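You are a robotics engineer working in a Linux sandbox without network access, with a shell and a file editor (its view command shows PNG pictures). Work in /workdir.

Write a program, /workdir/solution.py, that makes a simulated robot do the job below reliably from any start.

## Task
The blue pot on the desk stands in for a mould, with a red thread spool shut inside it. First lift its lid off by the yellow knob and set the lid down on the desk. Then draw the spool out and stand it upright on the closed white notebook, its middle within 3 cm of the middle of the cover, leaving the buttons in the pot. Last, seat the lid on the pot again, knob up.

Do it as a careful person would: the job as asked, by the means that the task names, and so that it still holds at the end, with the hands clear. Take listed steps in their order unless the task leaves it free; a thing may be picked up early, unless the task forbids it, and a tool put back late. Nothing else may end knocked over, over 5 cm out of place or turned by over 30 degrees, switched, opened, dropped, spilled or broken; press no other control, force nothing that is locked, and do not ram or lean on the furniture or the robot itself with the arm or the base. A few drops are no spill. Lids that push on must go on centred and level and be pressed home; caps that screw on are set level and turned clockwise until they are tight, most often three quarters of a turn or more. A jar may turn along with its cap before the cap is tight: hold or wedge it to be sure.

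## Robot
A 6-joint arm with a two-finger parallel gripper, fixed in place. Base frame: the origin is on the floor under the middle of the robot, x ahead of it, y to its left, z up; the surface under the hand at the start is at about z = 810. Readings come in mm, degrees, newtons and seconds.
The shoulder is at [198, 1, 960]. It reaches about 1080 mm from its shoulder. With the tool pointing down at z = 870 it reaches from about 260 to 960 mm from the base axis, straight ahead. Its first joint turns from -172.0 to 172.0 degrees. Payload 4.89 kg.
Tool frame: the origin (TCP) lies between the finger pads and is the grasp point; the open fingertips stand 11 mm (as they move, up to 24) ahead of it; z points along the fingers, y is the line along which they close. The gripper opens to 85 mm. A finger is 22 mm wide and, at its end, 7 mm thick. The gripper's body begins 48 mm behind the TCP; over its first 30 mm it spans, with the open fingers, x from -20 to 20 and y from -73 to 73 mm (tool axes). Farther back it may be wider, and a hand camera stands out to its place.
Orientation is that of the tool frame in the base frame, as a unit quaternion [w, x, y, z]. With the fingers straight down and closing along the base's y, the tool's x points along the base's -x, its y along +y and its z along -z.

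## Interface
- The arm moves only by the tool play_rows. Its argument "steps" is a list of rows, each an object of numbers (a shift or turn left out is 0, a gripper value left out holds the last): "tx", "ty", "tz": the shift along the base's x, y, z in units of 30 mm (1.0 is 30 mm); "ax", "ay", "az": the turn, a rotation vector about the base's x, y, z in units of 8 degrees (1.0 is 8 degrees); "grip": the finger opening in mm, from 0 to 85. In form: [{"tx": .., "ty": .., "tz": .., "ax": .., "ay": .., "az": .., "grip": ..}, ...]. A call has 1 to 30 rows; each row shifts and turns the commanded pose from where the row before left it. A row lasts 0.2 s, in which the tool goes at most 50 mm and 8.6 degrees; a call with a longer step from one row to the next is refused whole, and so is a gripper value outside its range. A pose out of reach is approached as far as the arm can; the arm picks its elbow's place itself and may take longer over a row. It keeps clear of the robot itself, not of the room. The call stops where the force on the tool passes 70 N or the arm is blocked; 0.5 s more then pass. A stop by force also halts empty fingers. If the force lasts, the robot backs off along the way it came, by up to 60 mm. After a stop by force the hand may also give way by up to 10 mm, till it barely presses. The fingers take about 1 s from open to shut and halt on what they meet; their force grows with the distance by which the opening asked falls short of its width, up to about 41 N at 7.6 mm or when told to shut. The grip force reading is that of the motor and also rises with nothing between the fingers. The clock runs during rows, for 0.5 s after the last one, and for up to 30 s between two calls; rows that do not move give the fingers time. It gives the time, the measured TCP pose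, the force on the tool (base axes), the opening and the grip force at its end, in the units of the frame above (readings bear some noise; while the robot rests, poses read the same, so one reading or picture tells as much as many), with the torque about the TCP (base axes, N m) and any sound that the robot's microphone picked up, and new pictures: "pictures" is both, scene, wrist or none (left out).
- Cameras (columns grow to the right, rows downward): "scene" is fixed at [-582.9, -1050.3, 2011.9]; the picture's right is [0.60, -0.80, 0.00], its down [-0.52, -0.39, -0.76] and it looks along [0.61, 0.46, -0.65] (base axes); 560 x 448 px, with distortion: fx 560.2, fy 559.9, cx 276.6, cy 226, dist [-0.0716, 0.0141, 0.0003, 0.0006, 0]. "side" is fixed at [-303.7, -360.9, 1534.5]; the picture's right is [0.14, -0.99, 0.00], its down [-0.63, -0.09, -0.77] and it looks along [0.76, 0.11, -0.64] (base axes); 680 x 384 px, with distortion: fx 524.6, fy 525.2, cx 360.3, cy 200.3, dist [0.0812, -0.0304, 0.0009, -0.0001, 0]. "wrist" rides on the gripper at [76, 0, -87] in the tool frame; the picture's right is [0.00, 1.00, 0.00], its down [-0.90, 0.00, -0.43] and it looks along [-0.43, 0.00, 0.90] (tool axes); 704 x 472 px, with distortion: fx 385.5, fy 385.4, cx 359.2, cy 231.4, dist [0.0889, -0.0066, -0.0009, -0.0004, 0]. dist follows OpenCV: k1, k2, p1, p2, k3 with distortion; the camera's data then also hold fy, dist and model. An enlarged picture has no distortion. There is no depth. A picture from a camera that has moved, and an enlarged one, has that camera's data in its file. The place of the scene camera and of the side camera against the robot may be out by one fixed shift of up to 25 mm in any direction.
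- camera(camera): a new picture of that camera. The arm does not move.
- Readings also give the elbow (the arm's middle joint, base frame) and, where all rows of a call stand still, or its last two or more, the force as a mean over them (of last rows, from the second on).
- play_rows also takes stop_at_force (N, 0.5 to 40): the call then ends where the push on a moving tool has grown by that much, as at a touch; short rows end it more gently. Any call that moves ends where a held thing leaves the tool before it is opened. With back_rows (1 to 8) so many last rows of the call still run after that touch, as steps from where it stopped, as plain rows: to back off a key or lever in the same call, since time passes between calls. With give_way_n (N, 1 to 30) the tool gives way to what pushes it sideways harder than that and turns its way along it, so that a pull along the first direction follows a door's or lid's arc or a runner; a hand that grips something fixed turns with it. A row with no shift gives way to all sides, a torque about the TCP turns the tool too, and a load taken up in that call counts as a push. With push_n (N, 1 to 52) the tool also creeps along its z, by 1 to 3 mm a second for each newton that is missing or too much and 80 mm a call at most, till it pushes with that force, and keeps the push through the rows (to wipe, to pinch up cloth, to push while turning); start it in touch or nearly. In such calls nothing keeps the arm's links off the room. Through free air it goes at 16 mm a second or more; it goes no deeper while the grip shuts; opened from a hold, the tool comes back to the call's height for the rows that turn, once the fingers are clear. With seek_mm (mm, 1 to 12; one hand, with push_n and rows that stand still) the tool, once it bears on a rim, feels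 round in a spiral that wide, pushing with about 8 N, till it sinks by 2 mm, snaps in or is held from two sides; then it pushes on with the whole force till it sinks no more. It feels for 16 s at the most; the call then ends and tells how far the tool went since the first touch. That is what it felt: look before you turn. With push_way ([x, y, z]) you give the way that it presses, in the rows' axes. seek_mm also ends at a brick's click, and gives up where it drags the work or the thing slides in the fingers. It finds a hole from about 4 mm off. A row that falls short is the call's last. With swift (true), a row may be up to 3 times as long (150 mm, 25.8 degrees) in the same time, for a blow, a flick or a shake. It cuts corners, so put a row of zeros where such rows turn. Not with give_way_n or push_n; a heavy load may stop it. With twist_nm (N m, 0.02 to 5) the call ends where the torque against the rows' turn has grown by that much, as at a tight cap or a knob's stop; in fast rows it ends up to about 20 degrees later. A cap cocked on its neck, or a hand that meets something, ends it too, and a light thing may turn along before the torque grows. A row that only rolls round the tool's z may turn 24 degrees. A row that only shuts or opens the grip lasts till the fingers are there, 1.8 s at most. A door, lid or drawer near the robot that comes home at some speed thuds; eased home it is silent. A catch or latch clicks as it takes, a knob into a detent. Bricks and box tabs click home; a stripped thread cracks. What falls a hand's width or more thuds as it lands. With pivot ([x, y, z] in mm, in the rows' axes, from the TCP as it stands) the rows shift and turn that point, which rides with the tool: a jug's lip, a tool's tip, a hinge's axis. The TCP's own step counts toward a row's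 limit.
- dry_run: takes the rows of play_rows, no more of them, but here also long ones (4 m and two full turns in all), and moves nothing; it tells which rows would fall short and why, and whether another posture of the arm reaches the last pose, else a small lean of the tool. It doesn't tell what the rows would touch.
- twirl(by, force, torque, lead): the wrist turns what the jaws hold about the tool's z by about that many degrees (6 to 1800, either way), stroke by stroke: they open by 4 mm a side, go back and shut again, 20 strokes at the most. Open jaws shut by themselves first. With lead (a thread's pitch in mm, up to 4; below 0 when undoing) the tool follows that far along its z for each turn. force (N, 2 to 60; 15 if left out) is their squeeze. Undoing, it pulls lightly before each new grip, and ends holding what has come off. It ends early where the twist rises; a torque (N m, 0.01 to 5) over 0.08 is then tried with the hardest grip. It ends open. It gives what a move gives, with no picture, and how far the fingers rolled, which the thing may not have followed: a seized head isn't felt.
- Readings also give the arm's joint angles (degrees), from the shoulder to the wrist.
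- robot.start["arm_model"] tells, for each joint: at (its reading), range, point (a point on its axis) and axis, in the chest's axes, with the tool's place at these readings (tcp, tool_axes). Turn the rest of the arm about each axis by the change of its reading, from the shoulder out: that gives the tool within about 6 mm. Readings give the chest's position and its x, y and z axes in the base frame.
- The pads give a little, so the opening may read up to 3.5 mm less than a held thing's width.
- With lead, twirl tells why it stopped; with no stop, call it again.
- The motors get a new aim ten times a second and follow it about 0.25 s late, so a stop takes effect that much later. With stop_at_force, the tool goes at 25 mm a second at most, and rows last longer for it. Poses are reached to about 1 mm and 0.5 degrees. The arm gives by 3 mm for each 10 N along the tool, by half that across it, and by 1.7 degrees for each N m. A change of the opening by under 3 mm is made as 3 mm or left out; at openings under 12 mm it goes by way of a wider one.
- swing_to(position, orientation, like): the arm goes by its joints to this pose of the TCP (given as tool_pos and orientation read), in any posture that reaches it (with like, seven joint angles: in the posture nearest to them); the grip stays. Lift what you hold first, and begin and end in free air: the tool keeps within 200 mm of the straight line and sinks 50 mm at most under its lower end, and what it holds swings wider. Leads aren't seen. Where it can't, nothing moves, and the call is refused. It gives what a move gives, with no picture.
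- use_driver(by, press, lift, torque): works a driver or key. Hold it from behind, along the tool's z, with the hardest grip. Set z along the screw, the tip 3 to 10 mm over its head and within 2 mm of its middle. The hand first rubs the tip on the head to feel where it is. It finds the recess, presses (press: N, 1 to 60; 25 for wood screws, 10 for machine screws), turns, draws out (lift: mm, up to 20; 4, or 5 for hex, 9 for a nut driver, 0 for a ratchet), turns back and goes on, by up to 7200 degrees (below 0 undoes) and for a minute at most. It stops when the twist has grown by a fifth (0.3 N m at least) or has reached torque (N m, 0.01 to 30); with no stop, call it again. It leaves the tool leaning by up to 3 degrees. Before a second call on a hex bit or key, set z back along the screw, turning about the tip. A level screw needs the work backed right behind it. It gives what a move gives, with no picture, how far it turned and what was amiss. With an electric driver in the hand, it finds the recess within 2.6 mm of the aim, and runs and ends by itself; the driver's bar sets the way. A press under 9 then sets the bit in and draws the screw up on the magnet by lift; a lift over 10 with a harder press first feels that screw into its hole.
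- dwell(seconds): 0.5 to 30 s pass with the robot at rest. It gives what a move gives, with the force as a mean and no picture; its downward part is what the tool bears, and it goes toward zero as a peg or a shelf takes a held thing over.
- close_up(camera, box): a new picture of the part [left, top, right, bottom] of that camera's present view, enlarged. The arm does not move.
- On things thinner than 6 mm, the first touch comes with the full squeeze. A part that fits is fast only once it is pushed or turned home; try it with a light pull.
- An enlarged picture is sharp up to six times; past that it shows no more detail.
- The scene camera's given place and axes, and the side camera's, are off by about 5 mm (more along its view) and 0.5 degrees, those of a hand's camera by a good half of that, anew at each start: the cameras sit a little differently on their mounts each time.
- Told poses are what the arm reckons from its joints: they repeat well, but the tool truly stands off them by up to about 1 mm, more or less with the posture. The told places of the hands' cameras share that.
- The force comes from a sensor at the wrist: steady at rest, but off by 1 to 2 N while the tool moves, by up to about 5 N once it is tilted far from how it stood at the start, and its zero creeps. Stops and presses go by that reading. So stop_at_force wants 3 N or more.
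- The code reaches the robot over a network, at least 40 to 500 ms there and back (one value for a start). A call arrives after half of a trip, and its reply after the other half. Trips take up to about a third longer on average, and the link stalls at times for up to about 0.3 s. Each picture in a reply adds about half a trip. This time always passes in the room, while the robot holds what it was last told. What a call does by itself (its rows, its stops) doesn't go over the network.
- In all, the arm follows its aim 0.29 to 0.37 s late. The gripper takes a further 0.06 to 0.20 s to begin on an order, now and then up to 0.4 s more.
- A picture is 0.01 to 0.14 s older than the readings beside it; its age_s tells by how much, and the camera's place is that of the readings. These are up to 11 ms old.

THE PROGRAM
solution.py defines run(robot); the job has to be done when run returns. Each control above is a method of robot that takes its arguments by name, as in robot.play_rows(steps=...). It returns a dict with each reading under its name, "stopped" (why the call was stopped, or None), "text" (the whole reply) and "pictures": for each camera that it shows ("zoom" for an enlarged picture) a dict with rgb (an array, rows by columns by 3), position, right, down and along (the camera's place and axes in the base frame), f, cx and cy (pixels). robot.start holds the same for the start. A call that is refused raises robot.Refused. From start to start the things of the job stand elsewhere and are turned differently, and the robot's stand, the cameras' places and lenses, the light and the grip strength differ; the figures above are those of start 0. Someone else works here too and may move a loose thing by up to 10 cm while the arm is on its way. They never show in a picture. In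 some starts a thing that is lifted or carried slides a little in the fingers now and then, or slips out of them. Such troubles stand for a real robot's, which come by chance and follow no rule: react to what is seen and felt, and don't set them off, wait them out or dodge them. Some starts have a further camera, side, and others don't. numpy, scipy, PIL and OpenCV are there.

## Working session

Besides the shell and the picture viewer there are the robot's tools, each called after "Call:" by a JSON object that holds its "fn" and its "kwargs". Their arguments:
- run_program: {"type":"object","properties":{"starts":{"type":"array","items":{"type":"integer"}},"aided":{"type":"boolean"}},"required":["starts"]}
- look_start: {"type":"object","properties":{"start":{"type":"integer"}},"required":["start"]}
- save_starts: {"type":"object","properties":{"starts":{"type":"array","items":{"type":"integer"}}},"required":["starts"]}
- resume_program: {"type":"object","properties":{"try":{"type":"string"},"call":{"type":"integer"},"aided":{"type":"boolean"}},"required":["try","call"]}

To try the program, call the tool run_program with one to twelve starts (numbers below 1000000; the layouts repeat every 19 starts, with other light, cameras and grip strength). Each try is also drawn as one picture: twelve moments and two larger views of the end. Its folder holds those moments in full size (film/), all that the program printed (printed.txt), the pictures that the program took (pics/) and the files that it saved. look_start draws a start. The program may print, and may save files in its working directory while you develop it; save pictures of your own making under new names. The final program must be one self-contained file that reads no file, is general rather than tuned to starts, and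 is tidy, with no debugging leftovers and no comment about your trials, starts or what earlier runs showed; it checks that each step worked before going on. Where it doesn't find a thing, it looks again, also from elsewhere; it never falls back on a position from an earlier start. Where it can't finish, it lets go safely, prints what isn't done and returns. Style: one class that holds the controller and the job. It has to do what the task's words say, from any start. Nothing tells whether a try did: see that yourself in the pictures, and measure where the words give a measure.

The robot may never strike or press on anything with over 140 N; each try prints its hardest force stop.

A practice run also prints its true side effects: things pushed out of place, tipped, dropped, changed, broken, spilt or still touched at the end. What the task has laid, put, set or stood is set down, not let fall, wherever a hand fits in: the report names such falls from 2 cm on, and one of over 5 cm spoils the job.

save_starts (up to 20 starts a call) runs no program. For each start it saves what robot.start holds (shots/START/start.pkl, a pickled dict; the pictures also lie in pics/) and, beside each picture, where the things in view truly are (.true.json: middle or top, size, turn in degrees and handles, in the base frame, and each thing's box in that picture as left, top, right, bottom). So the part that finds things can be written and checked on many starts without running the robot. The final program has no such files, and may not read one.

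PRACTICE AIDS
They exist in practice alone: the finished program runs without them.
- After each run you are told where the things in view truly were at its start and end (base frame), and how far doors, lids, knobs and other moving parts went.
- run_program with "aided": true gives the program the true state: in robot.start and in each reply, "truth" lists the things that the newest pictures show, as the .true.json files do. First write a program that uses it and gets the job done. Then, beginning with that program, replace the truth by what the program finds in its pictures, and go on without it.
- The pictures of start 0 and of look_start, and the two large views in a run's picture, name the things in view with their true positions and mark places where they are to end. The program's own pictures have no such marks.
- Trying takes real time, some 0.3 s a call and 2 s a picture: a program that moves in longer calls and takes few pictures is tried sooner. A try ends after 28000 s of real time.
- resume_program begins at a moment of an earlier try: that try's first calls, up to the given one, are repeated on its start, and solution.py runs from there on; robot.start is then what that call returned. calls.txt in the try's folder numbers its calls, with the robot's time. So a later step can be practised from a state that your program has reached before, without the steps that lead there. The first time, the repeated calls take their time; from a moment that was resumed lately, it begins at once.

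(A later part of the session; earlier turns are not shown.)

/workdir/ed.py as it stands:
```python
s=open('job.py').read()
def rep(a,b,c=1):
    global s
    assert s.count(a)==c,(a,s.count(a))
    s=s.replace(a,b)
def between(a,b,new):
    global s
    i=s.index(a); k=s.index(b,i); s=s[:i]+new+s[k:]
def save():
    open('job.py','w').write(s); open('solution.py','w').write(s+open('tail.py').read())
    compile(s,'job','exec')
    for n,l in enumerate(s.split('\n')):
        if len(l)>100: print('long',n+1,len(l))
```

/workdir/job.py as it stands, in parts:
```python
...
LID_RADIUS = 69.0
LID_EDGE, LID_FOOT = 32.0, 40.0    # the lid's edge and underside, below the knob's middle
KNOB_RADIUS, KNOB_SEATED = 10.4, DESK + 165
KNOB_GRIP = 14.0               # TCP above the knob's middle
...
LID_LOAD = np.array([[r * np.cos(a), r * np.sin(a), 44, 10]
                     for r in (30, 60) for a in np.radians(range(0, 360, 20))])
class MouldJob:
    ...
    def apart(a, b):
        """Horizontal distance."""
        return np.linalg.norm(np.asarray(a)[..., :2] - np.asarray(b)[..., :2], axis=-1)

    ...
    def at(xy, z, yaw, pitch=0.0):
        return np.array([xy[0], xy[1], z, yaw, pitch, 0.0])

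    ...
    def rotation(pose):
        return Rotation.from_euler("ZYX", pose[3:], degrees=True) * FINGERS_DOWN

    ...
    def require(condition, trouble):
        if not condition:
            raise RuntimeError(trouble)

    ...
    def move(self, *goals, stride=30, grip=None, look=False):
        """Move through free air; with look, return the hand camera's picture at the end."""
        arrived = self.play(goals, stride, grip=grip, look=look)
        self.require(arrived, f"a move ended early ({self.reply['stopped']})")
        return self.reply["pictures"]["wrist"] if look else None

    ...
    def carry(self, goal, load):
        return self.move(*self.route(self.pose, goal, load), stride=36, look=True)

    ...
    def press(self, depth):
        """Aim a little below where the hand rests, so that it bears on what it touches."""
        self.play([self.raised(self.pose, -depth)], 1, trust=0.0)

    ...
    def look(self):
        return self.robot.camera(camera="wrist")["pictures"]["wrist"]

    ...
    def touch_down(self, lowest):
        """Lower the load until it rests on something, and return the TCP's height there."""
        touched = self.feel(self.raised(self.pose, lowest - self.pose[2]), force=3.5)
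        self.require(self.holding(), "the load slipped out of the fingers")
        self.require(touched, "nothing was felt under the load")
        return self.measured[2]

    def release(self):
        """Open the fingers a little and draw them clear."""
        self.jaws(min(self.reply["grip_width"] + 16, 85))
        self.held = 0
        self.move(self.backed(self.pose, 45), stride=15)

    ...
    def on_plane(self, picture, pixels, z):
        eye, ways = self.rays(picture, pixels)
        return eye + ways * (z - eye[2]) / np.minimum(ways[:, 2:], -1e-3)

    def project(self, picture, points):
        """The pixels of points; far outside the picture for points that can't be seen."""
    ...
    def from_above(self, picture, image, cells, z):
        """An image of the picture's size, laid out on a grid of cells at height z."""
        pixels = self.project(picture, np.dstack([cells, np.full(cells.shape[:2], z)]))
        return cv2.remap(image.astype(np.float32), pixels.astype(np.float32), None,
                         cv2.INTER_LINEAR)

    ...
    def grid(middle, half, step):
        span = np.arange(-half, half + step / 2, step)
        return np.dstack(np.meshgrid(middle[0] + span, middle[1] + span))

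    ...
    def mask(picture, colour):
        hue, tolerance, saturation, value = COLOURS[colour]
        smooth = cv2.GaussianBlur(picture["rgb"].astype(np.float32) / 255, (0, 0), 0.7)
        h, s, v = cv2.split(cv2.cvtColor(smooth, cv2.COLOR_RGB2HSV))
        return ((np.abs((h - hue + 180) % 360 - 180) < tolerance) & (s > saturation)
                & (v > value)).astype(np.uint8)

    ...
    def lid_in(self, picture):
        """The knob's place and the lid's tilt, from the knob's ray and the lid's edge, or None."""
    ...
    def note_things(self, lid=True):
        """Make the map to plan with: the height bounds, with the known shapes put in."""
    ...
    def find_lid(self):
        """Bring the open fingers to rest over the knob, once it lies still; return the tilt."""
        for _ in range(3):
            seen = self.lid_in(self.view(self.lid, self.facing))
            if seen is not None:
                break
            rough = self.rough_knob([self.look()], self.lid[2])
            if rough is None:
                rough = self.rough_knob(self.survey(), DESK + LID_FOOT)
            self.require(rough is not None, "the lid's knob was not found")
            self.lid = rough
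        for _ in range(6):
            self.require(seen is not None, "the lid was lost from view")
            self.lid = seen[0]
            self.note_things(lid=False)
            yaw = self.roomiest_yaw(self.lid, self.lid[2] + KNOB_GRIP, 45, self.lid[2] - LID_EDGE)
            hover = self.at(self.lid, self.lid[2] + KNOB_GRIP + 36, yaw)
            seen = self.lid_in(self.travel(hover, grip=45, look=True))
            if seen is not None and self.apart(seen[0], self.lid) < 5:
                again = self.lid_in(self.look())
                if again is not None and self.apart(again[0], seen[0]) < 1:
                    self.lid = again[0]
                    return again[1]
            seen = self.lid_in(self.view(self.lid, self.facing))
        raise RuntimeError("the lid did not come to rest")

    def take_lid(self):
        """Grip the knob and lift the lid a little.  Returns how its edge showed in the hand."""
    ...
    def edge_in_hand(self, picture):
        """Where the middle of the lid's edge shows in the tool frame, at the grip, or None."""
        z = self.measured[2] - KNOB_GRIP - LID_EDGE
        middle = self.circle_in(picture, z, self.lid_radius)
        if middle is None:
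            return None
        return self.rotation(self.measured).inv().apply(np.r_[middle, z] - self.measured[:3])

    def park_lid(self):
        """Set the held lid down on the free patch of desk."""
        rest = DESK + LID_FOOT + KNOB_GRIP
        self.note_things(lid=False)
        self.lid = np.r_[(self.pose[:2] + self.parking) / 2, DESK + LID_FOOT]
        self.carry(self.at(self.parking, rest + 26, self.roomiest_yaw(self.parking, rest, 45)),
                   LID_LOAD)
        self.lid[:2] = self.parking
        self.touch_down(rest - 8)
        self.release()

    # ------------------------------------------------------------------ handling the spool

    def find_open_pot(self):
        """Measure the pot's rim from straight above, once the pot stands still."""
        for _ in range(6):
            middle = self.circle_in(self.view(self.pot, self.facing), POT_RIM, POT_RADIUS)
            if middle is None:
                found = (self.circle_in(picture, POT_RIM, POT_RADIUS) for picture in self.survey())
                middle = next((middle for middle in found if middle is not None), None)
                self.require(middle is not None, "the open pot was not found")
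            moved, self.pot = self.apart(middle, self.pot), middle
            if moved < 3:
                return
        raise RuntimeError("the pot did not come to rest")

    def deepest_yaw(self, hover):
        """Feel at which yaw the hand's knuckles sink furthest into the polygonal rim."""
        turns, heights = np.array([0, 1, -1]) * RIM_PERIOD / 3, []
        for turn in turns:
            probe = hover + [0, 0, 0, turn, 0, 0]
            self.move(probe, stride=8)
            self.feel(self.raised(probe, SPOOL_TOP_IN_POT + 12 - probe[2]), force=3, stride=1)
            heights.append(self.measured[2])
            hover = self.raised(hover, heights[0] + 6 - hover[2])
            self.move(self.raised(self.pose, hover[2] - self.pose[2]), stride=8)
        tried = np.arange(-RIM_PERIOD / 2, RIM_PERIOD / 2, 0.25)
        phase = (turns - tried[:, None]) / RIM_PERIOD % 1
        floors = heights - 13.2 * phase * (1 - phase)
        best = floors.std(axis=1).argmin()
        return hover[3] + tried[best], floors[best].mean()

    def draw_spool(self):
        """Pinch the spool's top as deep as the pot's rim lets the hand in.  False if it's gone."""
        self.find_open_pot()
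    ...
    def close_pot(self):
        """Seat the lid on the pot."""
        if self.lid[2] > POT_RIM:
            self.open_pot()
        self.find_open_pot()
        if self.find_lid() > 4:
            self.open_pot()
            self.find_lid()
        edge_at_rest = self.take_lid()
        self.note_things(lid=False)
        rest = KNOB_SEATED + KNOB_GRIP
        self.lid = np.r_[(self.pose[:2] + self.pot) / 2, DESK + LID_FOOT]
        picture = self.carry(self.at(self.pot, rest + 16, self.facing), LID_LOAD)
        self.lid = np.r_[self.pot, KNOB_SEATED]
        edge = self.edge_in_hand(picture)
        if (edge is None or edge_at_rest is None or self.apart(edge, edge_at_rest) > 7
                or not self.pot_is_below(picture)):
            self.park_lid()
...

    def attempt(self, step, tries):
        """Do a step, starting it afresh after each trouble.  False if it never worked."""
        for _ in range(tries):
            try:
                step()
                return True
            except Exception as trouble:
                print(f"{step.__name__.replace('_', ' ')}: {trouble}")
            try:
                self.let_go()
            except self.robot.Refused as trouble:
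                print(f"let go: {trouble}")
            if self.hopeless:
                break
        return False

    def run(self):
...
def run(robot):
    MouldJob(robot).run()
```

```bash
cd /workdir; cp job.py job_028.py; cat > e5.py <<'EOF'
from ed import *
between('''        edge_at_rest = self.take_lid()
''','''    def attempt(self''','''        for _ in range(3):
            tilt = self.seat_lid()
            offset = self.apart(self.lid, self.pot)
            if tilt < 2.5 and abs(self.lid[2] - KNOB_SEATED) < 2.2 and offset < 2.5:
                return
            self.require(tilt < 5 and offset < 8, "the lid is not seated")
            self.find_lid()
        raise RuntimeError("the lid is not centred")

''')
rep('''        self.touch_down(rest - 8)
        self.release()

    # ------------------------------------------------------------------ handling the spool
''','''        self.touch_down(rest - 8)
        self.release()

    def pot_is_below(self, picture):
        """With the lid held over the pot's place, no blue may show beside the lid."""
        cells = self.grid(self.pot, 170, 2)
        blue = self.from_above(picture, self.mask(picture, "blue"), cells,
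                               self.pose[2] - KNOB_GRIP - LID_EDGE)
        return blue[self.apart(cells, self.pot) > LID_RADIUS + 9].sum() < 60

    def seat_lid(self):
        """Take the lid, press it onto the pot's middle, and return its tilt there."""
        edge_at_rest = self.take_lid()
        self.note_things(lid=False)
        rest = KNOB_SEATED + KNOB_GRIP
        self.lid[:2] = (self.pose[:2] + self.pot) / 2
        picture = self.carry(self.at(self.pot, rest + 16, self.facing), LID_LOAD)
        self.lid = np.r_[self.pot, KNOB_SEATED]
        edge = self.edge_in_hand(picture)
        if (edge is None or edge_at_rest is None or self.apart(edge, edge_at_rest) > 7
                or not self.pot_is_below(picture)):
            self.park_lid()
            raise RuntimeError("the lid and the pot are not in line")
        # A lid that has tilted in the fingers looks much like one that has slid: allow for half.
        slid = self.rotation(self.measured).apply(edge - edge_at_rest) / 2
        self.move(self.at(self.pot - slid[:2], rest + 10, self.facing))
        if self.touch_down(rest - 8) < rest + 5:
            self.press(2.5)
        self.release()
        seen = self.lid_in(self.look())
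        self.require(seen is not None, "the lid was not seen on the pot")
        self.lid, tilt = seen
        return tilt

    # ------------------------------------------------------------------ handling the spool
''')
save()
EOF
python3 e5.py; sed -n '/def close_pot/,/def attempt/p' job.py
```

```text
    def close_pot(self):
        """Seat the lid on the pot."""
        if self.lid[2] > POT_RIM:
            self.open_pot()
        self.find_open_pot()
        if self.find_lid() > 4:
            self.open_pot()
            self.find_lid()
        for _ in range(3):
            tilt = self.seat_lid()
            offset = self.apart(self.lid, self.pot)
            if tilt < 2.5 and abs(self.lid[2] - KNOB_SEATED) < 2.2 and offset < 2.5:
                return
            self.require(tilt < 5 and offset < 8, "the lid is not seated")
            self.find_lid()
        raise RuntimeError("the lid is not centred")

    def attempt(self, step, tries):
```

Call:
{"fn": "run_program", "kwargs": {"starts": [121,104], "aided": true}}

```text
start 121: the program ran to its end; ended at 149 s after 72 calls; force stops 0; side effects: none; picture: runs/029_start121/film.png
truly, at the start (base frame, mm): pot lid middle [409.0, -426.0, 960.0], turned -135.0 degrees; wall desk top top [583.0, -159.0, 810.0], turned -135.0 degrees; notebook middle [360.0, -315.0, 819.0], turned -67.0 degrees; pot middle [409.0, -426.0, 875.0], turned -135.0 degrees; swab box lid middle [419.0, -115.0, 837.0], turned -147.0 degrees; lip balm middle [511.0, -180.0, 817.0], turned -147.0 degrees; swab box middle [419.0, -115.0, 822.0], turned -147.0 degrees; remote power key middle [303.0, -246.0, 829.0], slid to -0.0 (shut 0.0, open 2.0); notebook cover middle [361.0, -317.0, 828.0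], turned to -0.0 degrees (shut 0.0, open 170.0); remote plus key middle [290.0, -266.0, 829.0], slid to -0.0 (shut 0.0, open 2.0); remote minus key middle [279.0, -248.0, 829.0], slid to -0.0 (shut 0.0, open 2.0); remote control middle [296.0, -250.0, 819.0], turned -60.0 degrees; crumpled tissue middle [248.0, -468.0, 957.0], turned -125.0 degrees; crumpled tissue middle [272.0, -492.0, 904.0], turned -131.0 degrees; crumpled tissue middle [279.0, -535.0, 945.0], turned -161.0 degrees; mid-length used cotton swab middle [631.0, 19.0, 812.0], turned -19.0 degrees
truly, at the end (base frame, mm): pot lid middle [409.0, -425.0, 960.0], turned -134.0 degrees; wall desk top top [583.0, -159.0, 810.0], turned -135.0 degrees; thread spool middle [359.0, -315.0, 850.0], turned -147.0 degrees; notebook middle [360.0, -315.0, 819.0], turned -67.0 degrees; pot middle [409.0, -425.0, 875.0], turned -135.0 degrees; crumpled tissue middle [248.0, -468.0, 957.0], turned -125.0 degrees; crumpled tissue middle [272.0, -492.0, 904.0], turned -131.0 degrees; crumpled tissue middle [279.0, -535.0, 945.0], turned -161.0 degrees; remote plus key middle [290.0, -266.0, 829.0], slid to -0.0 (shut 0.0, open 2.0); notebook cover middle [361.0, -317.0, 828.0], turned to -0.0 degrees (shut 0.0, open 170.0); remote minus key middle [279.0, -248.0, 829.0], slid to -0.0 (shut 0.0, open 2.0); remote power key middle [303.0, -246.0, 829.0], slid to -0.0 (shut 0.0, open 2.0); desk bin middle [261.0, -498.0, 882.0], turned -127.0 degrees; remote control middle [296.0, -250.0, 819.0], turned -60.0 degrees; swab box lid middle [419.0, -115.0, 837.0], turned -147.0 degrees; right desk drawer middle [325.0, -302.0, 707.0], slid to 0.0 (shut 0.0, open 290.0)
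truly, parts that move: remote power key slides from 0 (shut) to 2 (open) mm: -0 at the start, -0 to -0 on the way, -0 at the end; notebook cover turns from 0 (shut) to 170 (open) degrees: -0 at the start, -0 to -0 on the way, -0 at the end; remote plus key slides from 0 (shut) to 2 (open) mm: -0 at the start, -0 to -0 on the way, -0 at the end; remote minus key slides from 0 (shut) to 2 (open) mm: -0 at the start, -0 to -0 on the way, -0 at the end; right desk drawer slides from 0 (shut) to 290 (open) mm: 0 at the start, 0 to 0 on the way, 0 at the end; left desk drawer slides from 0 (shut) to 290 (open) mm: 0 at the start, 0 to 0 on the way, 0 at the end
Done: the spool stands on the notebook and the lid is seated.

start 104: the program ran to its end; ended at 155 s after 73 calls; force stops 0; side effects: none; picture: runs/029_start104/film.png
truly, at the start (base frame, mm): pot lid middle [444.0, -390.0, 960.0], turned -135.0 degrees; wall desk top top [619.0, -124.0, 810.0], turned -135.0 degrees; notebook middle [396.0, -279.0, 819.0], turned -67.0 degrees; pot middle [444.0, -390.0, 875.0], turned -135.0 degrees; notebook cover middle [397.0, -282.0, 828.0], turned to -0.0 degrees (shut 0.0, open 170.0); remote power key middle [338.0, -211.0, 829.0], slid to -0.0 (shut 0.0, open 2.0); remote plus key middle [325.0, -230.0, 829.0], slid to -0.0 (shut 0.0, open 2.0); remote minus key middle [314.0, -212.0, 829.0], slid to -0.0 (shut 0.0, open 2.0); crumpled tissue middle [284.0, -432.0, 957.0], turned -125.0 degrees; swab box lid middle [455.0, -80.0, 837.0], turned -147.0 degrees; remote control middle [331.0, -215.0, 819.0], turned -60.0 degrees; swab box middle [455.0, -80.0, 822.0], turned -147.0 degrees; lip balm middle [546.0, -144.0, 817.0],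 turned -147.0 degrees; crumpled tissue middle [307.0, -457.0, 904.0], turned -131.0 degrees; crumpled tissue middle [314.0, -499.0, 945.0], turned -161.0 degrees; desk bin middle [296.0, -463.0, 882.0], turned -127.0 degrees
truly, at the end (base frame, mm): pot lid middle [444.0, -391.0, 960.0], turned -136.0 degrees; wall desk top top [619.0, -124.0, 810.0], turned -135.0 degrees; thread spool middle [370.0, -296.0, 850.0], turned -148.0 degrees; notebook middle [370.0, -296.0, 819.0], turned -67.0 degrees; pot middle [444.0, -390.0, 875.0], turned -135.0 degrees; crumpled tissue middle [284.0, -432.0, 957.0], turned -125.0 degrees; crumpled tissue middle [307.0, -457.0, 904.0], turned -131.0 degrees; crumpled tissue middle [314.0, -499.0, 945.0], turned -161.0 degrees; notebook cover middle [371.0, -298.0, 828.0], turned to -0.0 degrees (shut 0.0, open 170.0); desk bin middle [296.0, -463.0, 882.0], turned -127.0 degrees; remote plus key middle [325.0, -230.0, 829.0], slid to -0.0 (shut 0.0, open 2.0); remote minus key middle [314.0, -212.0, 829.0], slid to -0.0 (shut 0.0, open 2.0); remote power key middle [338.0, -211.0, 829.0], slid to -0.0 (shut 0.0, open 2.0); crumpled tissue middle [297.0, -461.0, 847.0], turned -135.0 degrees; remote control middle [331.0, -215.0, 819.0], turned -60.0 degrees; right desk drawer middle [360.0, -266.0, 707.0], slid to 0.0 (shut 0.0, open 290.0)
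truly, parts that move: notebook cover turns from 0 (shut) to 170 (open) degrees: -0 at the start, -0 to -0 on the way, -0 at the end; remote power key slides from 0 (shut) to 2 (open) mm: -0 at the start, -0 to -0 on the way, -0 at the end; remote plus key slides from 0 (shut) to 2 (open) mm: -0 at the start, -0 to -0 on the way, -0 at the end; remote minus key slides from 0 (shut) to 2 (open) mm: -0 at the start, -0 to -0 on the way, -0 at the end; right desk drawer slides from 0 (shut) to 290 (open) mm: 0 at the start, 0 to 0 on the way, 0 at the end; light switch turns from -5 (shut) to 5 (open) degrees: 5 at the start, 5 to 5 on the way, 5 at the end; left desk drawer slides from 0 (shut) to 290 (open) mm: 0 at the start, 0 to 0 on the way, 0 at the end
Done: the spool stands on the notebook and the lid is seated.
```

```bash
cd /workdir; cat > inj3.py <<'EOF'

def _main(job):
    seat = job.seat_lid; n = []
    def first_off():
        if n: return seat()
        n.append(1); true = job.pot.copy()
        k = int(abs(job.pot[0])) % 2
        job.pot = true + (np.array([3.0, -3.0]) if k else np.array([-4.0, -5.0]))
        try: return seat()
        finally: job.pot = true
    job.seat_lid = first_off
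    job.run()
EOF
cat job.py tail.py inj3.py > solution.py
```

```text
(no output)
```

Call:
{"fn": "run_program", "kwargs": {"starts": [117,131,116], "aided": true}}

```text
start 117: the program crashed; ended at 180 s after 100 calls; force stops 0; side effects: none; picture: runs/030_start117/film.png
truly, at the start (base frame, mm): pot lid middle [444.0, -390.0, 960.0], turned -135.0 degrees; wall desk top top [619.0, -124.0, 810.0], turned -135.0 degrees; notebook middle [396.0, -279.0, 819.0], turned -67.0 degrees; pot middle [444.0, -390.0, 875.0], turned -135.0 degrees; swab box lid middle [455.0, -80.0, 837.0], turned -147.0 degrees; remote power key middle [338.0, -211.0, 829.0], slid to -0.0 (shut 0.0, open 2.0); notebook cover middle [397.0, -282.0, 828.0], turned to -0.0 degrees (shut 0.0, open 170.0); remote plus key middle [325.0, -230.0, 829.0], slid to -0.0 (shut 0.0, open 2.0); remote minus key middle [314.0, -212.0, 829.0], slid to -0.0 (shut 0.0, open 2.0); swab box middle [455.0, -80.0, 822.0], turned -147.0 degrees; remote control middle [331.0, -215.0, 819.0], turned -60.0 degrees; lip balm middle [546.0, -144.0, 817.0], turned -147.0 degrees; crumpled tissue middle [284.0, -432.0, 957.0], turned -125.0 degrees; water bottle middle [505.0, -372.0, 1491.0], turned -75.0 degrees; crumpled tissue middle [307.0, -457.0, 904.0], turned -131.0 degrees; crumpled tissue middle [314.0, -499.0, 945.0], turned -161.0 degrees
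truly, at the end (base frame, mm): pot lid middle [444.0, -390.0, 960.0], turned -135.0 degrees; wall desk top top [619.0, -124.0, 810.0], turned -135.0 degrees; thread spool middle [396.0, -280.0, 850.0], turned -123.0 degrees; notebook middle [396.0, -279.0, 819.0], turned -67.0 degrees; pot middle [444.0, -390.0, 875.0], turned -135.0 degrees; crumpled tissue middle [284.0, -432.0, 957.0], turned -125.0 degrees; crumpled tissue middle [307.0, -457.0, 904.0], turned -131.0 degrees; crumpled tissue middle [314.0, -499.0, 945.0], turned -161.0 degrees; remote plus key middle [325.0, -230.0, 829.0], slid to -0.0 (shut 0.0, open 2.0); notebook cover middle [397.0, -282.0, 828.0], turned to -0.0 degrees (shut 0.0, open 170.0); remote minus key middle [314.0, -212.0, 829.0], slid to -0.0 (shut 0.0, open 2.0); remote power key middle [338.0, -211.0, 829.0], slid to -0.0 (shut 0.0, open 2.0); desk bin middle [296.0, -463.0, 882.0], turned -127.0 degrees; remote control middle [331.0, -215.0, 819.0], turned -60.0 degrees; crumpled tissue middle [297.0, -461.0, 847.0], turned -135.0 degrees; swab box lid middle [455.0, -80.0, 837.0], turned -147.0 degrees
truly, parts that move: remote power key slides from 0 (shut) to 2 (open) mm: -0 at the start, -0 to -0 on the way, -0 at the end; notebook cover turns from 0 (shut) to 170 (open) degrees: -0 at the start, -0 to -0 on the way, -0 at the end; remote plus key slides from 0 (shut) to 2 (open) mm: -0 at the start, -0 to -0 on the way, -0 at the end; remote minus key slides from 0 (shut) to 2 (open) mm: -0 at the start, -0 to -0 on the way, -0 at the end; right desk drawer slides from 0 (shut) to 290 (open) mm: 0 at the start, 0 to 0 on the way, 0 at the end; light switch turns from -5 (shut) to 5 (open) degrees: 5 at the start, 5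 to 5 on the way, 5 at the end; left desk drawer slides from 0 (shut) to 290 (open) mm: 0 at the start, 0 to 0 on the way, 0 at the end
Done: the spool stands on the notebook and the lid is seated.
Traceback (most recent call last):
  File "solution.py", line 1206, in run
    _pickle.dump((st, px.pics), open('log.pkl', 'wb'))
    ~~~~~~~~~~~~^^^^^^^^^^^^^^^^^^^^^^^^^^^^^^^^^^^^^^
AttributeError: Can't get local object '_main.<locals>.first_off'

start 131: the program crashed; ended at 170 s after 88 calls; force stops 0; side effects: none; picture: runs/030_start131/film.png
truly, at the start (base frame, mm): pot lid middle [412.0, 740.0, 960.0], turned 0.0 degrees; wall desk top top [100.0, 675.0, 810.0], turned 0.0 degrees; notebook middle [368.0, 628.0, 819.0], turned 68.0 degrees; pot middle [412.0, 740.0, 875.0], turned 0.0 degrees; remote minus key middle [378.0, 522.0, 829.0], slid to -0.0 (shut 0.0, open 2.0); remote power key middle [360.0, 538.0, 829.0], slid to -0.0 (shut 0.0, open 2.0); remote plus key middle [383.0, 543.0, 829.0], slid to -0.0 (shut 0.0, open 2.0); remote control middle [368.0, 536.0, 819.0], turned 75.0 degrees; swab box lid middle [185.0, 528.0, 837.0], turned -12.0 degrees; swab box middle [185.0, 528.0, 822.0], turned -12.0 degrees; notebook cover middle [369.0, 630.0, 828.0], turned to -0.0 degrees (shut 0.0, open 170.0); crumpled tissue middle [555.0, 656.0, 957.0], turned 10.0 degrees; lip balm middle [166.0, 638.0, 817.0], turned -12.0 degrees; crumpled tissue middle [556.0, 690.0, 904.0], turned 4.0 degrees
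truly, at the end (base frame, mm): pot lid middle [411.0, 739.0, 960.0], turned -1.0 degrees; wall desk top top [100.0, 675.0, 810.0], turned 0.0 degrees; thread spool middle [369.0, 629.0, 850.0], turned -12.0 degrees; notebook middle [368.0, 628.0, 819.0], turned 68.0 degrees; pot middle [411.0, 739.0, 875.0], turned 0.0 degrees; crumpled tissue middle [555.0, 656.0, 957.0], turned 10.0 degrees; crumpled tissue middle [556.0, 690.0, 904.0], turned 4.0 degrees; crumpled tissue middle [581.0, 725.0, 945.0], turned -26.0 degrees; notebook cover middle [369.0, 630.0, 828.0], turned to -0.0 degrees (shut 0.0, open 170.0); remote plus key middle [383.0, 543.0, 829.0], slid to -0.0 (shut 0.0, open 2.0); remote minus key middle [378.0, 522.0, 829.0], slid to -0.0 (shut 0.0, open 2.0); remote power key middle [360.0, 538.0, 829.0], slid to -0.0 (shut 0.0, open 2.0); desk bin middle [568.0, 687.0, 882.0], turned 8.0 degrees; remote control middle [368.0, 536.0, 819.0], turned 75.0 degrees; crumpled tissue middle [567.0, 686.0, 847.0], turned 0.0 degrees; swab box lid middle [185.0, 528.0, 837.0], turned -12.0 degrees
truly, parts that move: remote minus key slides from 0 (shut) to 2 (open) mm: -0 at the start, -0 to -0 on the way, -0 at the end; remote power key slides from 0 (shut) to 2 (open) mm: -0 at the start, -0 to -0 on the way, -0 at the end; remote plus key slides from 0 (shut) to 2 (open) mm: -0 at the start, -0 to -0 on the way, -0 at the end; notebook cover turns from 0 (shut) to 170 (open) degrees: -0 at the start, -0 to -0 on the way, -0 at the end; right desk drawer slides from 0 (shut) to 290 (open) mm: 0 at the start, 0 to 0 on the way, 0 at the end; light switch turns from -5 (shut) to 5 (open) degrees: 5 at the start, 5 to 5 on the way, 5 at the end; left desk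 drawer slides from 0 (shut) to 290 (open) mm: 0 at the start, 0 to 0 on the way, 0 at the end
Done: the spool stands on the notebook and the lid is seated.
Traceback (most recent call last):
  File "solution.py", line 1206, in run
    _pickle.dump((st, px.pics), open('log.pkl', 'wb'))
    ~~~~~~~~~~~~^^^^^^^^^^^^^^^^^^^^^^^^^^^^^^^^^^^^^^
AttributeError: Can't get local object '_main.<locals>.first_off'

start 116: the program crashed; ended at 184 s after 100 calls; force stops 0; side effects: none; picture: runs/030_start116/film.png
truly, at the start (base frame, mm): pot lid middle [515.0, -390.0, 960.0], turned -135.0 degrees; wall desk top top [689.0, -124.0, 810.0], turned -135.0 degrees; notebook middle [467.0, -279.0, 819.0], turned -67.0 degrees; pot middle [515.0, -390.0, 875.0], turned -135.0 degrees; crumpled tissue middle [354.0, -432.0, 957.0], turned -125.0 degrees; crumpled tissue middle [385.0, -499.0, 945.0], turned -161.0 degrees; crumpled tissue middle [378.0, -457.0, 904.0], turned -131.0 degrees; notebook cover middle [468.0, -282.0, 828.0], turned to -0.0 degrees (shut 0.0, open 170.0); remote plus key middle [396.0, -230.0, 829.0], slid to -0.0 (shut 0.0, open 2.0); remote power key middle [409.0, -211.0, 829.0], slid to -0.0 (shut 0.0, open 2.0); remote minus key middle [385.0, -212.0, 829.0], slid to -0.0 (shut 0.0, open 2.0); desk bin middle [367.0, -463.0, 882.0], turned -127.0 degrees; remote control middle [402.0, -215.0, 819.0], turned -60.0 degrees; crumpled tissue middle [367.0, -461.0, 847.0], turned -135.0 degrees; swab box lid middle [525.0, -80.0, 837.0], turned -147.0 degrees; swab box middle [525.0, -80.0, 822.0], turned -147.0 degrees
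truly, at the end (base frame, mm): pot lid middle [513.0, -389.0, 960.0], turned -135.0 degrees; wall desk top top [689.0, -124.0, 810.0], turned -135.0 degrees; thread spool middle [467.0, -281.0, 850.0], turned -142.0 degrees; notebook middle [467.0, -279.0, 819.0], turned -67.0 degrees; pot middle [514.0, -390.0, 875.0], turned -135.0 degrees; crumpled tissue middle [354.0, -432.0, 957.0], turned -125.0 degrees; crumpled tissue middle [378.0, -457.0, 904.0], turned -131.0 degrees; crumpled tissue middle [385.0, -499.0, 945.0], turned -161.0 degrees; remote plus key middle [396.0, -230.0, 829.0], slid to -0.0 (shut 0.0, open 2.0); notebook cover middle [468.0, -282.0, 828.0], turned to -0.0 degrees (shut 0.0, open 170.0); remote minus key middle [385.0, -212.0, 829.0], slid to -0.0 (shut 0.0, open 2.0); remote power key middle [409.0, -211.0, 829.0], slid to -0.0 (shut 0.0, open 2.0); desk bin middle [367.0, -463.0, 882.0], turned -127.0 degrees; remote control middle [402.0, -215.0, 819.0], turned -60.0 degrees; crumpled tissue middle [367.0, -461.0, 847.0], turned -135.0 degrees; swab box lid middle [525.0, -80.0, 837.0], turned -147.0 degrees
truly, parts that move: notebook cover turns from 0 (shut) to 170 (open) degrees: -0 at the start, -0 to -0 on the way, -0 at the end; remote plus key slides from 0 (shut) to 2 (open) mm: -0 at the start, -0 to -0 on the way, -0 at the end; remote power key slides from 0 (shut) to 2 (open) mm: -0 at the start, -0 to -0 on the way, -0 at the end; remote minus key slides from 0 (shut) to 2 (open) mm: -0 at the start, -0 to -0 on the way, -0 at the end; right desk drawer slides from 0 (shut) to 290 (open) mm: 0 at the start, 0 to 0 on the way, 0 at the end; light switch turns from -5 (shut) to 5 (open) degrees: 5 at the start, 5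 to 5 on the way, 5 at the end; left desk drawer slides from 0 (shut) to 290 (open) mm: 0 at the start, 0 to 0 on the way, 0 at the end
Done: the spool stands on the notebook and the lid is seated.
Traceback (most recent call last):
  File "solution.py", line 1206, in run
    _pickle.dump((st, px.pics), open('log.pkl', 'wb'))
    ~~~~~~~~~~~~^^^^^^^^^^^^^^^^^^^^^^^^^^^^^^^^^^^^^^
AttributeError: Can't get local object '_main.<locals>.first_off'
```

```bash
cd /workdir; for s in 117 131 116; do echo == $s; grep -A60 -m1 "seat_lid>carry" runs/030_start$s/log.txt | grep -v locate_spool | cut -c1-170 | head -36; done
```

```text
== 117
61 t125 first_off>seat_lid>carry [439.9, -394.8, 1004.4] [-45, 0] Fz 0.2 g 22.4  pot lid[440, -394, 976]y-135.0t0
   .. circle_in [ 440.7 -394.8]
62 t126 close_pot>first_off>seat_lid [441.0, -394.6, 999.0] [-45, 0] Fz -0.1 g 22.4  pot lid[441, -394, 970]y-135.0t0
63 t128 seat_lid>touch_down>feel [440.5, -395.0, 989.3] [-45, 0] Fz 0.8 g 22.4 stopped in row 6: the force on the tool  pot lid[440, -395, 960]y-135.0t0
64 t129 first_off>seat_lid>press [440.7, -394.9, 989.0] [-45, 0] Fz 5.0 g 22.4 
65 t131 seat_lid>release>jaws [440.7, -394.9, 989.1] [-45, 0] Fz 0.3 g 38.3 
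66 t132 first_off>seat_lid>release [440.6, -394.8, 1031.3] [-45, 0] Fz 0.1 g 38.3 
67 t0 first_off>seat_lid>look None  Fz 0 g None 
   .. lid_in [ 439.4 -393.   978.9] 1.0
68 t134 find_lid>view>travel [439.3, -392.8, 1045.5] [-45, 0] Fz -0.8 g 84.2 
   .. lid_in [ 439.1 -392.4  980.7] 0.7
69 t135 close_pot>find_lid>travel [439.1, -392.7, 1030.5] [-45, 0] Fz 0.6 g 45.2 
   .. lid_in [ 438.6 -392.3  980.7] 0.5
70 t0 close_pot>find_lid>look None  Fz 0 g None 
   .. lid_in [ 439.  -392.7  979.8] 0.9
71 t137 first_off>seat_lid>take_lid [439.3, -392.8, 1023.7] [-45, 0] Fz -0.2 g 45.2 
72 t139 seat_lid>take_lid>feel [439.3, -392.7, 993.8] [-45, 0] Fz 0.1 g 45.2 
73 t0 seat_lid>take_lid>look None  Fz 0 g None 
   .. circle_in [ 440.  -391.4]
74 t140 take_lid>grip>jaws [439.2, -392.7, 994.0] [-45, 0] Fz 0.3 g 22.4 
75 t142 first_off>seat_lid>take_lid [439.1, -392.5, 1009.6] [-45, 0] Fz -1.1 g 22.4  pot lid[441, -394, 976]y-135.0t0
76 t143 first_off>seat_lid>carry [444.3, -389.8, 1004.9] [-45, 0] Fz -0.3 g 22.4  pot lid[446, -392, 971]y-135.0t0
   .. circle_in [ 443.8 -389.4]
77 t144 close_pot>first_off>seat_lid [445.5, -388.6, 999.1] [-45, 0] Fz -0.4 g 22.4  pot lid[447, -390, 965]y-135.0t0
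78 t146 seat_lid>touch_down>feel [445.5, -388.9, 994.0] [-45, 0] Fz 1.3 g 22.4 stopped in row 4: the force on the tool  pot lid[447, -390, 960]y-135.0t0
79 t147 seat_lid>release>jaws [445.5, -388.9, 994.0] [-45, 0] Fz 0.7 g 38.3 
80 t148 first_off>seat_lid>release [445.4, -388.9, 1039.1] [-45, 0] Fz -0.4 g 38.3 
81 t0 first_off>seat_lid>look None  Fz 0 g None 
   .. lid_in [ 446.9 -390.   975.8] 0.5
82 t150 find_lid>view>travel [446.5, -389.8, 1044.8] [-45, 0] Fz -0.7 g 85.1 
   .. lid_in [ 446.8 -390.3  975.8] 0.5
83 t152 close_pot>find_lid>travel [446.6, -391.1, 1025.4] [-45, 0] Fz 0.2 g 45.2 
   .. lid_in [ 446.7 -390.2  975.8] 0.6
84 t0 close_pot>find_lid>look None  Fz 0 g None 
   .. lid_in [ 446.7 -390.2  975.8] 0.5
85 t153 first_off>seat_lid>take_lid [446.6, -389.9, 1019.9] [-45, 0] Fz 0.3 g 45.2 
== 131
63 t130 first_off>seat_lid>carry [414.7, 736.1, 1005.3] [90, 0] Fz -0.6 g 22.3  pot lid[415, 736, 978]y-1.0t0
   .. circle_in [414.7 736.9]
64 t132 close_pot>first_off>seat_lid [414.8, 735.8, 998.8] [90, 0] Fz 0.1 g 22.3  pot lid[415, 736, 971]y-1.0t0
65 t133 seat_lid>touch_down>feel [414.5, 735.7, 987.7] [90, 0] Fz 0.4 g 22.3 stopped in row 6: the force on the tool  pot lid[414, 736, 960]y-1.0t0
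66 t135 first_off>seat_lid>press [414.5, 735.7, 987.7] [90, 0] Fz 3.9 g 22.3 
67 t136 seat_lid>release>jaws [414.4, 735.6, 987.7] [90, 0] Fz 0.3 g 38.4 
68 t138 first_off>seat_lid>release [414.5, 735.7, 1029.9] [90, 0] Fz -0.4 g 38.4 
69 t0 first_off>seat_lid>look None  Fz 0 g None 
   .. lid_in [414.4 735.5 974.1] 0.8
70 t140 find_lid>view>travel [414.2, 735.6, 1045.3] [91, 0] Fz -0.3 g 85.2 
   .. lid_in [414.2 735.6 973.7] 1.0
71 t142 close_pot>find_lid>travel [414.0, 735.4, 1023.5] [91, 0] Fz 0.5 g 45.1 
   .. lid_in [414.4 735.2 974. ] 0.7
72 t0 close_pot>find_lid>look None  Fz 0 g None 
   .. lid_in [414.4 735.2 974. ] 0.7
73 t143 first_off>seat_lid>take_lid [414.7, 734.7, 1018.1] [91, 0] Fz 0.1 g 45.1 
74 t145 seat_lid>take_lid>feel [414.7, 734.9, 988.2] [91, 0] Fz 0.3 g 45.1 
75 t0 seat_lid>take_lid>look None  Fz 0 g None 
   .. circle_in [414.2 735.9]
76 t147 take_lid>grip>jaws [414.6, 734.9, 988.3] [91, 0] Fz 0.2 g 22.3 
77 t148 first_off>seat_lid>take_lid [414.5, 734.5, 1003.7] [91, 0] Fz -0.9 g 22.3  pot lid[415, 735, 975]y-1.0t0
78 t149 first_off>seat_lid>carry [411.3, 738.9, 1005.2] [90, 0] Fz -1.1 g 22.3  pot lid[411, 740, 977]y-1.0t0
   .. circle_in [411.1 740.5]
79 t150 close_pot>first_off>seat_lid [411.3, 738.7, 999.0] [90, 0] Fz 0.3 g 22.3  pot lid[411, 740, 971]y-1.0t0
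80 t152 seat_lid>touch_down>feel [411.4, 738.9, 988.5] [90, 0] Fz 0.5 g 22.3 stopped in row 6: the force on the tool  pot lid[411, 740, 960]y-1.0t0
81 t154 first_off>seat_lid>press [411.4, 738.9, 988.5] [90, 0] Fz 4.6 g 22.3 
82 t155 seat_lid>release>jaws [411.4, 738.8, 988.5] [90, 0] Fz 0.1 g 38.4 
83 t157 first_off>seat_lid>release [411.3, 738.6, 1030.9] [90, 0] Fz -0.1 g 38.4 
84 t0 first_off>seat_lid>look None  Fz 0 g None 
   .. lid_in [411.4 739.2 974.1] 0.8
   .. notebook_in [367.9 627.4 159. ]
88 t170  [434.1, 600.7, 1045.2] [155, 0] Fz -0.1 g 85.2 
== 116
61 t128 first_off>seat_lid>carry [509.6, -394.5, 1005.8] [-45, 0] Fz -0.9 g 22.4  pot lid[510, -395, 976]y-135.0t0
   .. circle_in [ 509.6 -394.6]
62 t130 close_pot>first_off>seat_lid [511.0, -395.1, 999.3] [-45, 0] Fz -0.7 g 22.4  pot lid[511, -395, 970]y-135.0t0
63 t131 seat_lid>touch_down>feel [510.8, -395.1, 989.9] [-45, 0] Fz 0.0 g 22.4 stopped in row 6: the force on the tool  pot lid[511, -395, 960]y-135.0t0
64 t133 first_off>seat_lid>press [511.0, -395.0, 989.8] [-45, 0] Fz 4.5 g 22.4 
65 t134 seat_lid>release>jaws [511.0, -394.9, 989.9] [-45, 0] Fz -0.1 g 38.4 
66 t136 first_off>seat_lid>release [510.4, -395.3, 1032.3] [-45, 0] Fz -1.4 g 38.4 
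67 t0 first_off>seat_lid>look None  Fz 0 g None 
   .. lid_in [ 509.5 -392.5  979.2] 0.6
68 t138 find_lid>view>travel [509.1, -392.4, 1045.6] [-45, 0] Fz -0.2 g 85.2 
   .. lid_in [ 509.1 -392.1  980.7] 0.7
69 t139 close_pot>find_lid>travel [509.5, -391.9, 1030.8] [-45, 0] Fz 0.1 g 45.2 
   .. lid_in [ 509.4 -392.1  979.7] 0.5
70 t0 close_pot>find_lid>look None  Fz 0 g None 
   .. lid_in [ 509.4 -392.1  979.6] 0.6
71 t141 first_off>seat_lid>take_lid [509.5, -392.2, 1023.5] [-45, 0] Fz 0.4 g 45.2 
72 t143 seat_lid>take_lid>feel [509.2, -391.9, 993.6] [-45, 0] Fz -0.5 g 45.2 
73 t0 seat_lid>take_lid>look None  Fz 0 g None 
   .. circle_in [ 511.5 -392.3]
74 t144 take_lid>grip>jaws [509.2, -392.0, 993.7] [-45, 0] Fz -0.4 g 22.4 
75 t146 first_off>seat_lid>take_lid [509.4, -391.8, 1009.0] [-45, 0] Fz -0.7 g 22.4  pot lid[511, -394, 976]y-135.0t0
76 t147 first_off>seat_lid>carry [514.1, -389.7, 1005.5] [-45, 0] Fz -0.2 g 22.4  pot lid[516, -392, 972]y-135.0t0
   .. circle_in [ 514.2 -389.9]
77 t148 close_pot>first_off>seat_lid [515.3, -389.7, 998.9] [-45, 0] Fz 0.5 g 22.4  pot lid[517, -392, 966]y-135.0t0
78 t149 seat_lid>touch_down>feel [515.5, -389.9, 994.0] [-45, 0] Fz 0.6 g 22.4 stopped in row 4: the force on the tool  pot lid[517, -392, 960]y-135.0t0
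79 t151 seat_lid>release>jaws [515.5, -390.0, 994.0] [-45, 0] Fz 0.2 g 38.4 
80 t152 first_off>seat_lid>release [515.4, -389.5, 1038.3] [-45, 0] Fz -1.0 g 38.4 
81 t0 first_off>seat_lid>look None  Fz 0 g None 
   .. lid_in [ 517.4 -391.6  975.2] 0.6
82 t154 find_lid>view>travel [517.1, -392.0, 1044.4] [-45, 0] Fz -0.3 g 85.2 
   .. lid_in [ 517.4 -391.5  975.3] 0.6
83 t156 close_pot>find_lid>travel [516.9, -392.0, 1025.6] [-45, 0] Fz -0.5 g 45.2 
   .. lid_in [ 517.  -391.3  975.1] 0.6
84 t0 close_pot>find_lid>look None  Fz 0 g None 
   .. lid_in [ 517.1 -391.3  975. ] 0.6
85 t157 first_off>seat_lid>take_lid [516.6, -391.4, 1019.2] [-45, 0] Fz 0.4 g 45.2 
```

```bash
cd /workdir; cat > e6.py <<'EOF'
from ed import *
rep('''            self.find_lid()
        raise RuntimeError("the lid is not centred")
''','''            self.find_lid()
            picture = self.look()      # a rim that shows beside the lid makes it seem too high
            self.lid = self.on_plane(picture, self.project(picture, self.lid), KNOB_SEATED)[0]
        raise RuntimeError("the lid is not centred")
''')
save()
EOF
python3 e6.py; sed -i 's/    job.run()/    job.run(); del job.seat_lid/' inj3.py; cat job.py tail.py inj3.py > solution.py
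```

```text
(no output)
```

Call:
{"fn": "run_program", "kwargs": {"starts": [117], "aided": true}}

```text
start 117: the program ran to its end; ended at 164 s after 87 calls; force stops 0; side effects: none; picture: runs/031_start117/film.png
truly, at the start (base frame, mm): pot lid middle [444.0, -390.0, 960.0], turned -135.0 degrees; wall desk top top [619.0, -124.0, 810.0], turned -135.0 degrees; notebook middle [396.0, -279.0, 819.0], turned -67.0 degrees; pot middle [444.0, -390.0, 875.0], turned -135.0 degrees; swab box lid middle [455.0, -80.0, 837.0], turned -147.0 degrees; remote power key middle [338.0, -211.0, 829.0], slid to -0.0 (shut 0.0, open 2.0); notebook cover middle [397.0, -282.0, 828.0], turned to -0.0 degrees (shut 0.0, open 170.0); remote plus key middle [325.0, -230.0, 829.0], slid to -0.0 (shut 0.0, open 2.0); remote minus key middle [314.0, -212.0, 829.0], slid to -0.0 (shut 0.0, open 2.0); swab box middle [455.0, -80.0, 822.0], turned -147.0 degrees; remote control middle [331.0, -215.0, 819.0], turned -60.0 degrees; lip balm middle [546.0, -144.0, 817.0], turned -147.0 degrees; crumpled tissue middle [284.0, -432.0, 957.0], turned -125.0 degrees; water bottle middle [505.0, -372.0, 1491.0], turned -75.0 degrees; crumpled tissue middle [307.0, -457.0, 904.0], turned -131.0 degrees; crumpled tissue middle [314.0, -499.0, 945.0], turned -161.0 degrees
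truly, at the end (base frame, mm): pot lid middle [443.0, -389.0, 960.0], turned -136.0 degrees; wall desk top top [619.0, -124.0, 810.0], turned -135.0 degrees; thread spool middle [396.0, -280.0, 850.0], turned -122.0 degrees; notebook middle [396.0, -279.0, 819.0], turned -67.0 degrees; pot middle [444.0, -390.0, 875.0], turned -135.0 degrees; crumpled tissue middle [284.0, -432.0, 957.0], turned -125.0 degrees; crumpled tissue middle [307.0, -457.0, 904.0], turned -131.0 degrees; crumpled tissue middle [314.0, -499.0, 945.0], turned -161.0 degrees; remote plus key middle [325.0, -230.0, 829.0], slid to -0.0 (shut 0.0, open 2.0); notebook cover middle [397.0, -282.0, 828.0], turned to -0.0 degrees (shut 0.0, open 170.0); remote minus key middle [314.0, -212.0, 829.0], slid to -0.0 (shut 0.0, open 2.0); remote power key middle [338.0, -211.0, 829.0], slid to -0.0 (shut 0.0, open 2.0); desk bin middle [296.0, -463.0, 882.0], turned -127.0 degrees; remote control middle [331.0, -215.0, 819.0], turned -60.0 degrees; swab box lid middle [455.0, -80.0, 837.0], turned -147.0 degrees; right desk drawer middle [360.0, -266.0, 707.0], slid to 0.0 (shut 0.0, open 290.0)
truly, parts that move: remote power key slides from 0 (shut) to 2 (open) mm: -0 at the start, -0 to -0 on the way, -0 at the end; notebook cover turns from 0 (shut) to 170 (open) degrees: -0 at the start, -0 to -0 on the way, -0 at the end; remote plus key slides from 0 (shut) to 2 (open) mm: -0 at the start, -0 to -0 on the way, -0 at the end; remote minus key slides from 0 (shut) to 2 (open) mm: -0 at the start, -0 to -0 on the way, -0 at the end; right desk drawer slides from 0 (shut) to 290 (open) mm: 0 at the start, 0 to 0 on the way, 0 at the end; light switch turns from -5 (shut) to 5 (open) degrees: 5 at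 the start, 5 to 5 on the way, 5 at the end; left desk drawer slides from 0 (shut) to 290 (open) mm: 0 at the start, 0 to 0 on the way, 0 at the end
Done: the spool stands on the notebook and the lid is seated.
```

```bash
cd /workdir; grep -A60 -m1 "seat_lid>carry" runs/031_start117/log.txt | grep -E "lid\[|lid_in|grip" | cut -c1-170 | head -30
```

```text
61 t124 first_off>seat_lid>carry [446.7, -393.1, 1004.7] [-45, 0] Fz -0.1 g 22.4  pot lid[446, -392, 977]y-135.0t0
62 t125 close_pot>first_off>seat_lid [447.3, -393.1, 998.8] [-45, 0] Fz 0.3 g 22.4  pot lid[447, -392, 971]y-135.0t0
63 t127 seat_lid>touch_down>feel [447.0, -394.0, 988.2] [-45, 0] Fz 0.2 g 22.4 stopped in row 6: the force on the tool  pot lid[447, -393, 960]y-135.0t0
   .. lid_in [ 447.  -392.4  975.1] 0.6
   .. lid_in [ 446.9 -392.4  974.7] 0.5
   .. lid_in [ 446.6 -392.3  975.2] 0.6
   .. lid_in [ 446.6 -392.3  975.1] 0.6
75 t140 take_lid>grip>jaws [446.6, -392.4, 989.3] [-45, 0] Fz 1.2 g 22.4 
76 t141 first_off>seat_lid>take_lid [446.5, -392.4, 1004.9] [-45, 0] Fz -0.4 g 22.4  pot lid[447, -392, 976]y-135.0t0
77 t143 first_off>seat_lid>carry [444.2, -389.7, 1005.3] [-45, 0] Fz 0.1 g 22.4  pot lid[444, -390, 976]y-136.0t0
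78 t144 close_pot>first_off>seat_lid [443.0, -389.2, 999.1] [-45, 0] Fz -0.5 g 22.4  pot lid[443, -389, 970]y-136.0t0
79 t146 seat_lid>touch_down>feel [443.0, -389.0, 989.3] [-45, 0] Fz 1.5 g 22.4 stopped in row 6: the force on the tool  pot lid[443, -389, 960]y-135.0t0
   .. lid_in [ 443.6 -389.3  974.6] 0.6
```

```bash
cd /workdir; cp job.py solution.py; python3 -m pyflakes solution.py 2>&1 | head; grep -nE "open\(|pickle|truth|import " solution.py; awk 'length>100' solution.py | wc -l; python3 -c "print([(s,s%19) for s in (2001,2002,2003,2004,2005,2006,2007,2008,2009,2010,2012,2014)])"
```

```text
python3.13: No module named pyflakes
7:import cv2
8:import numpy as np
9:from scipy.ndimage import maximum_filter1d
10:from scipy.optimize import least_squares, minimize
11:from scipy.spatial.transform import Rotation
0
[(2001, 6), (2002, 7), (2003, 8), (2004, 9), (2005, 10), (2006, 11), (2007, 12), (2008, 13), (2009, 14), (2010, 15), (2012, 17), (2014, 0)]
```

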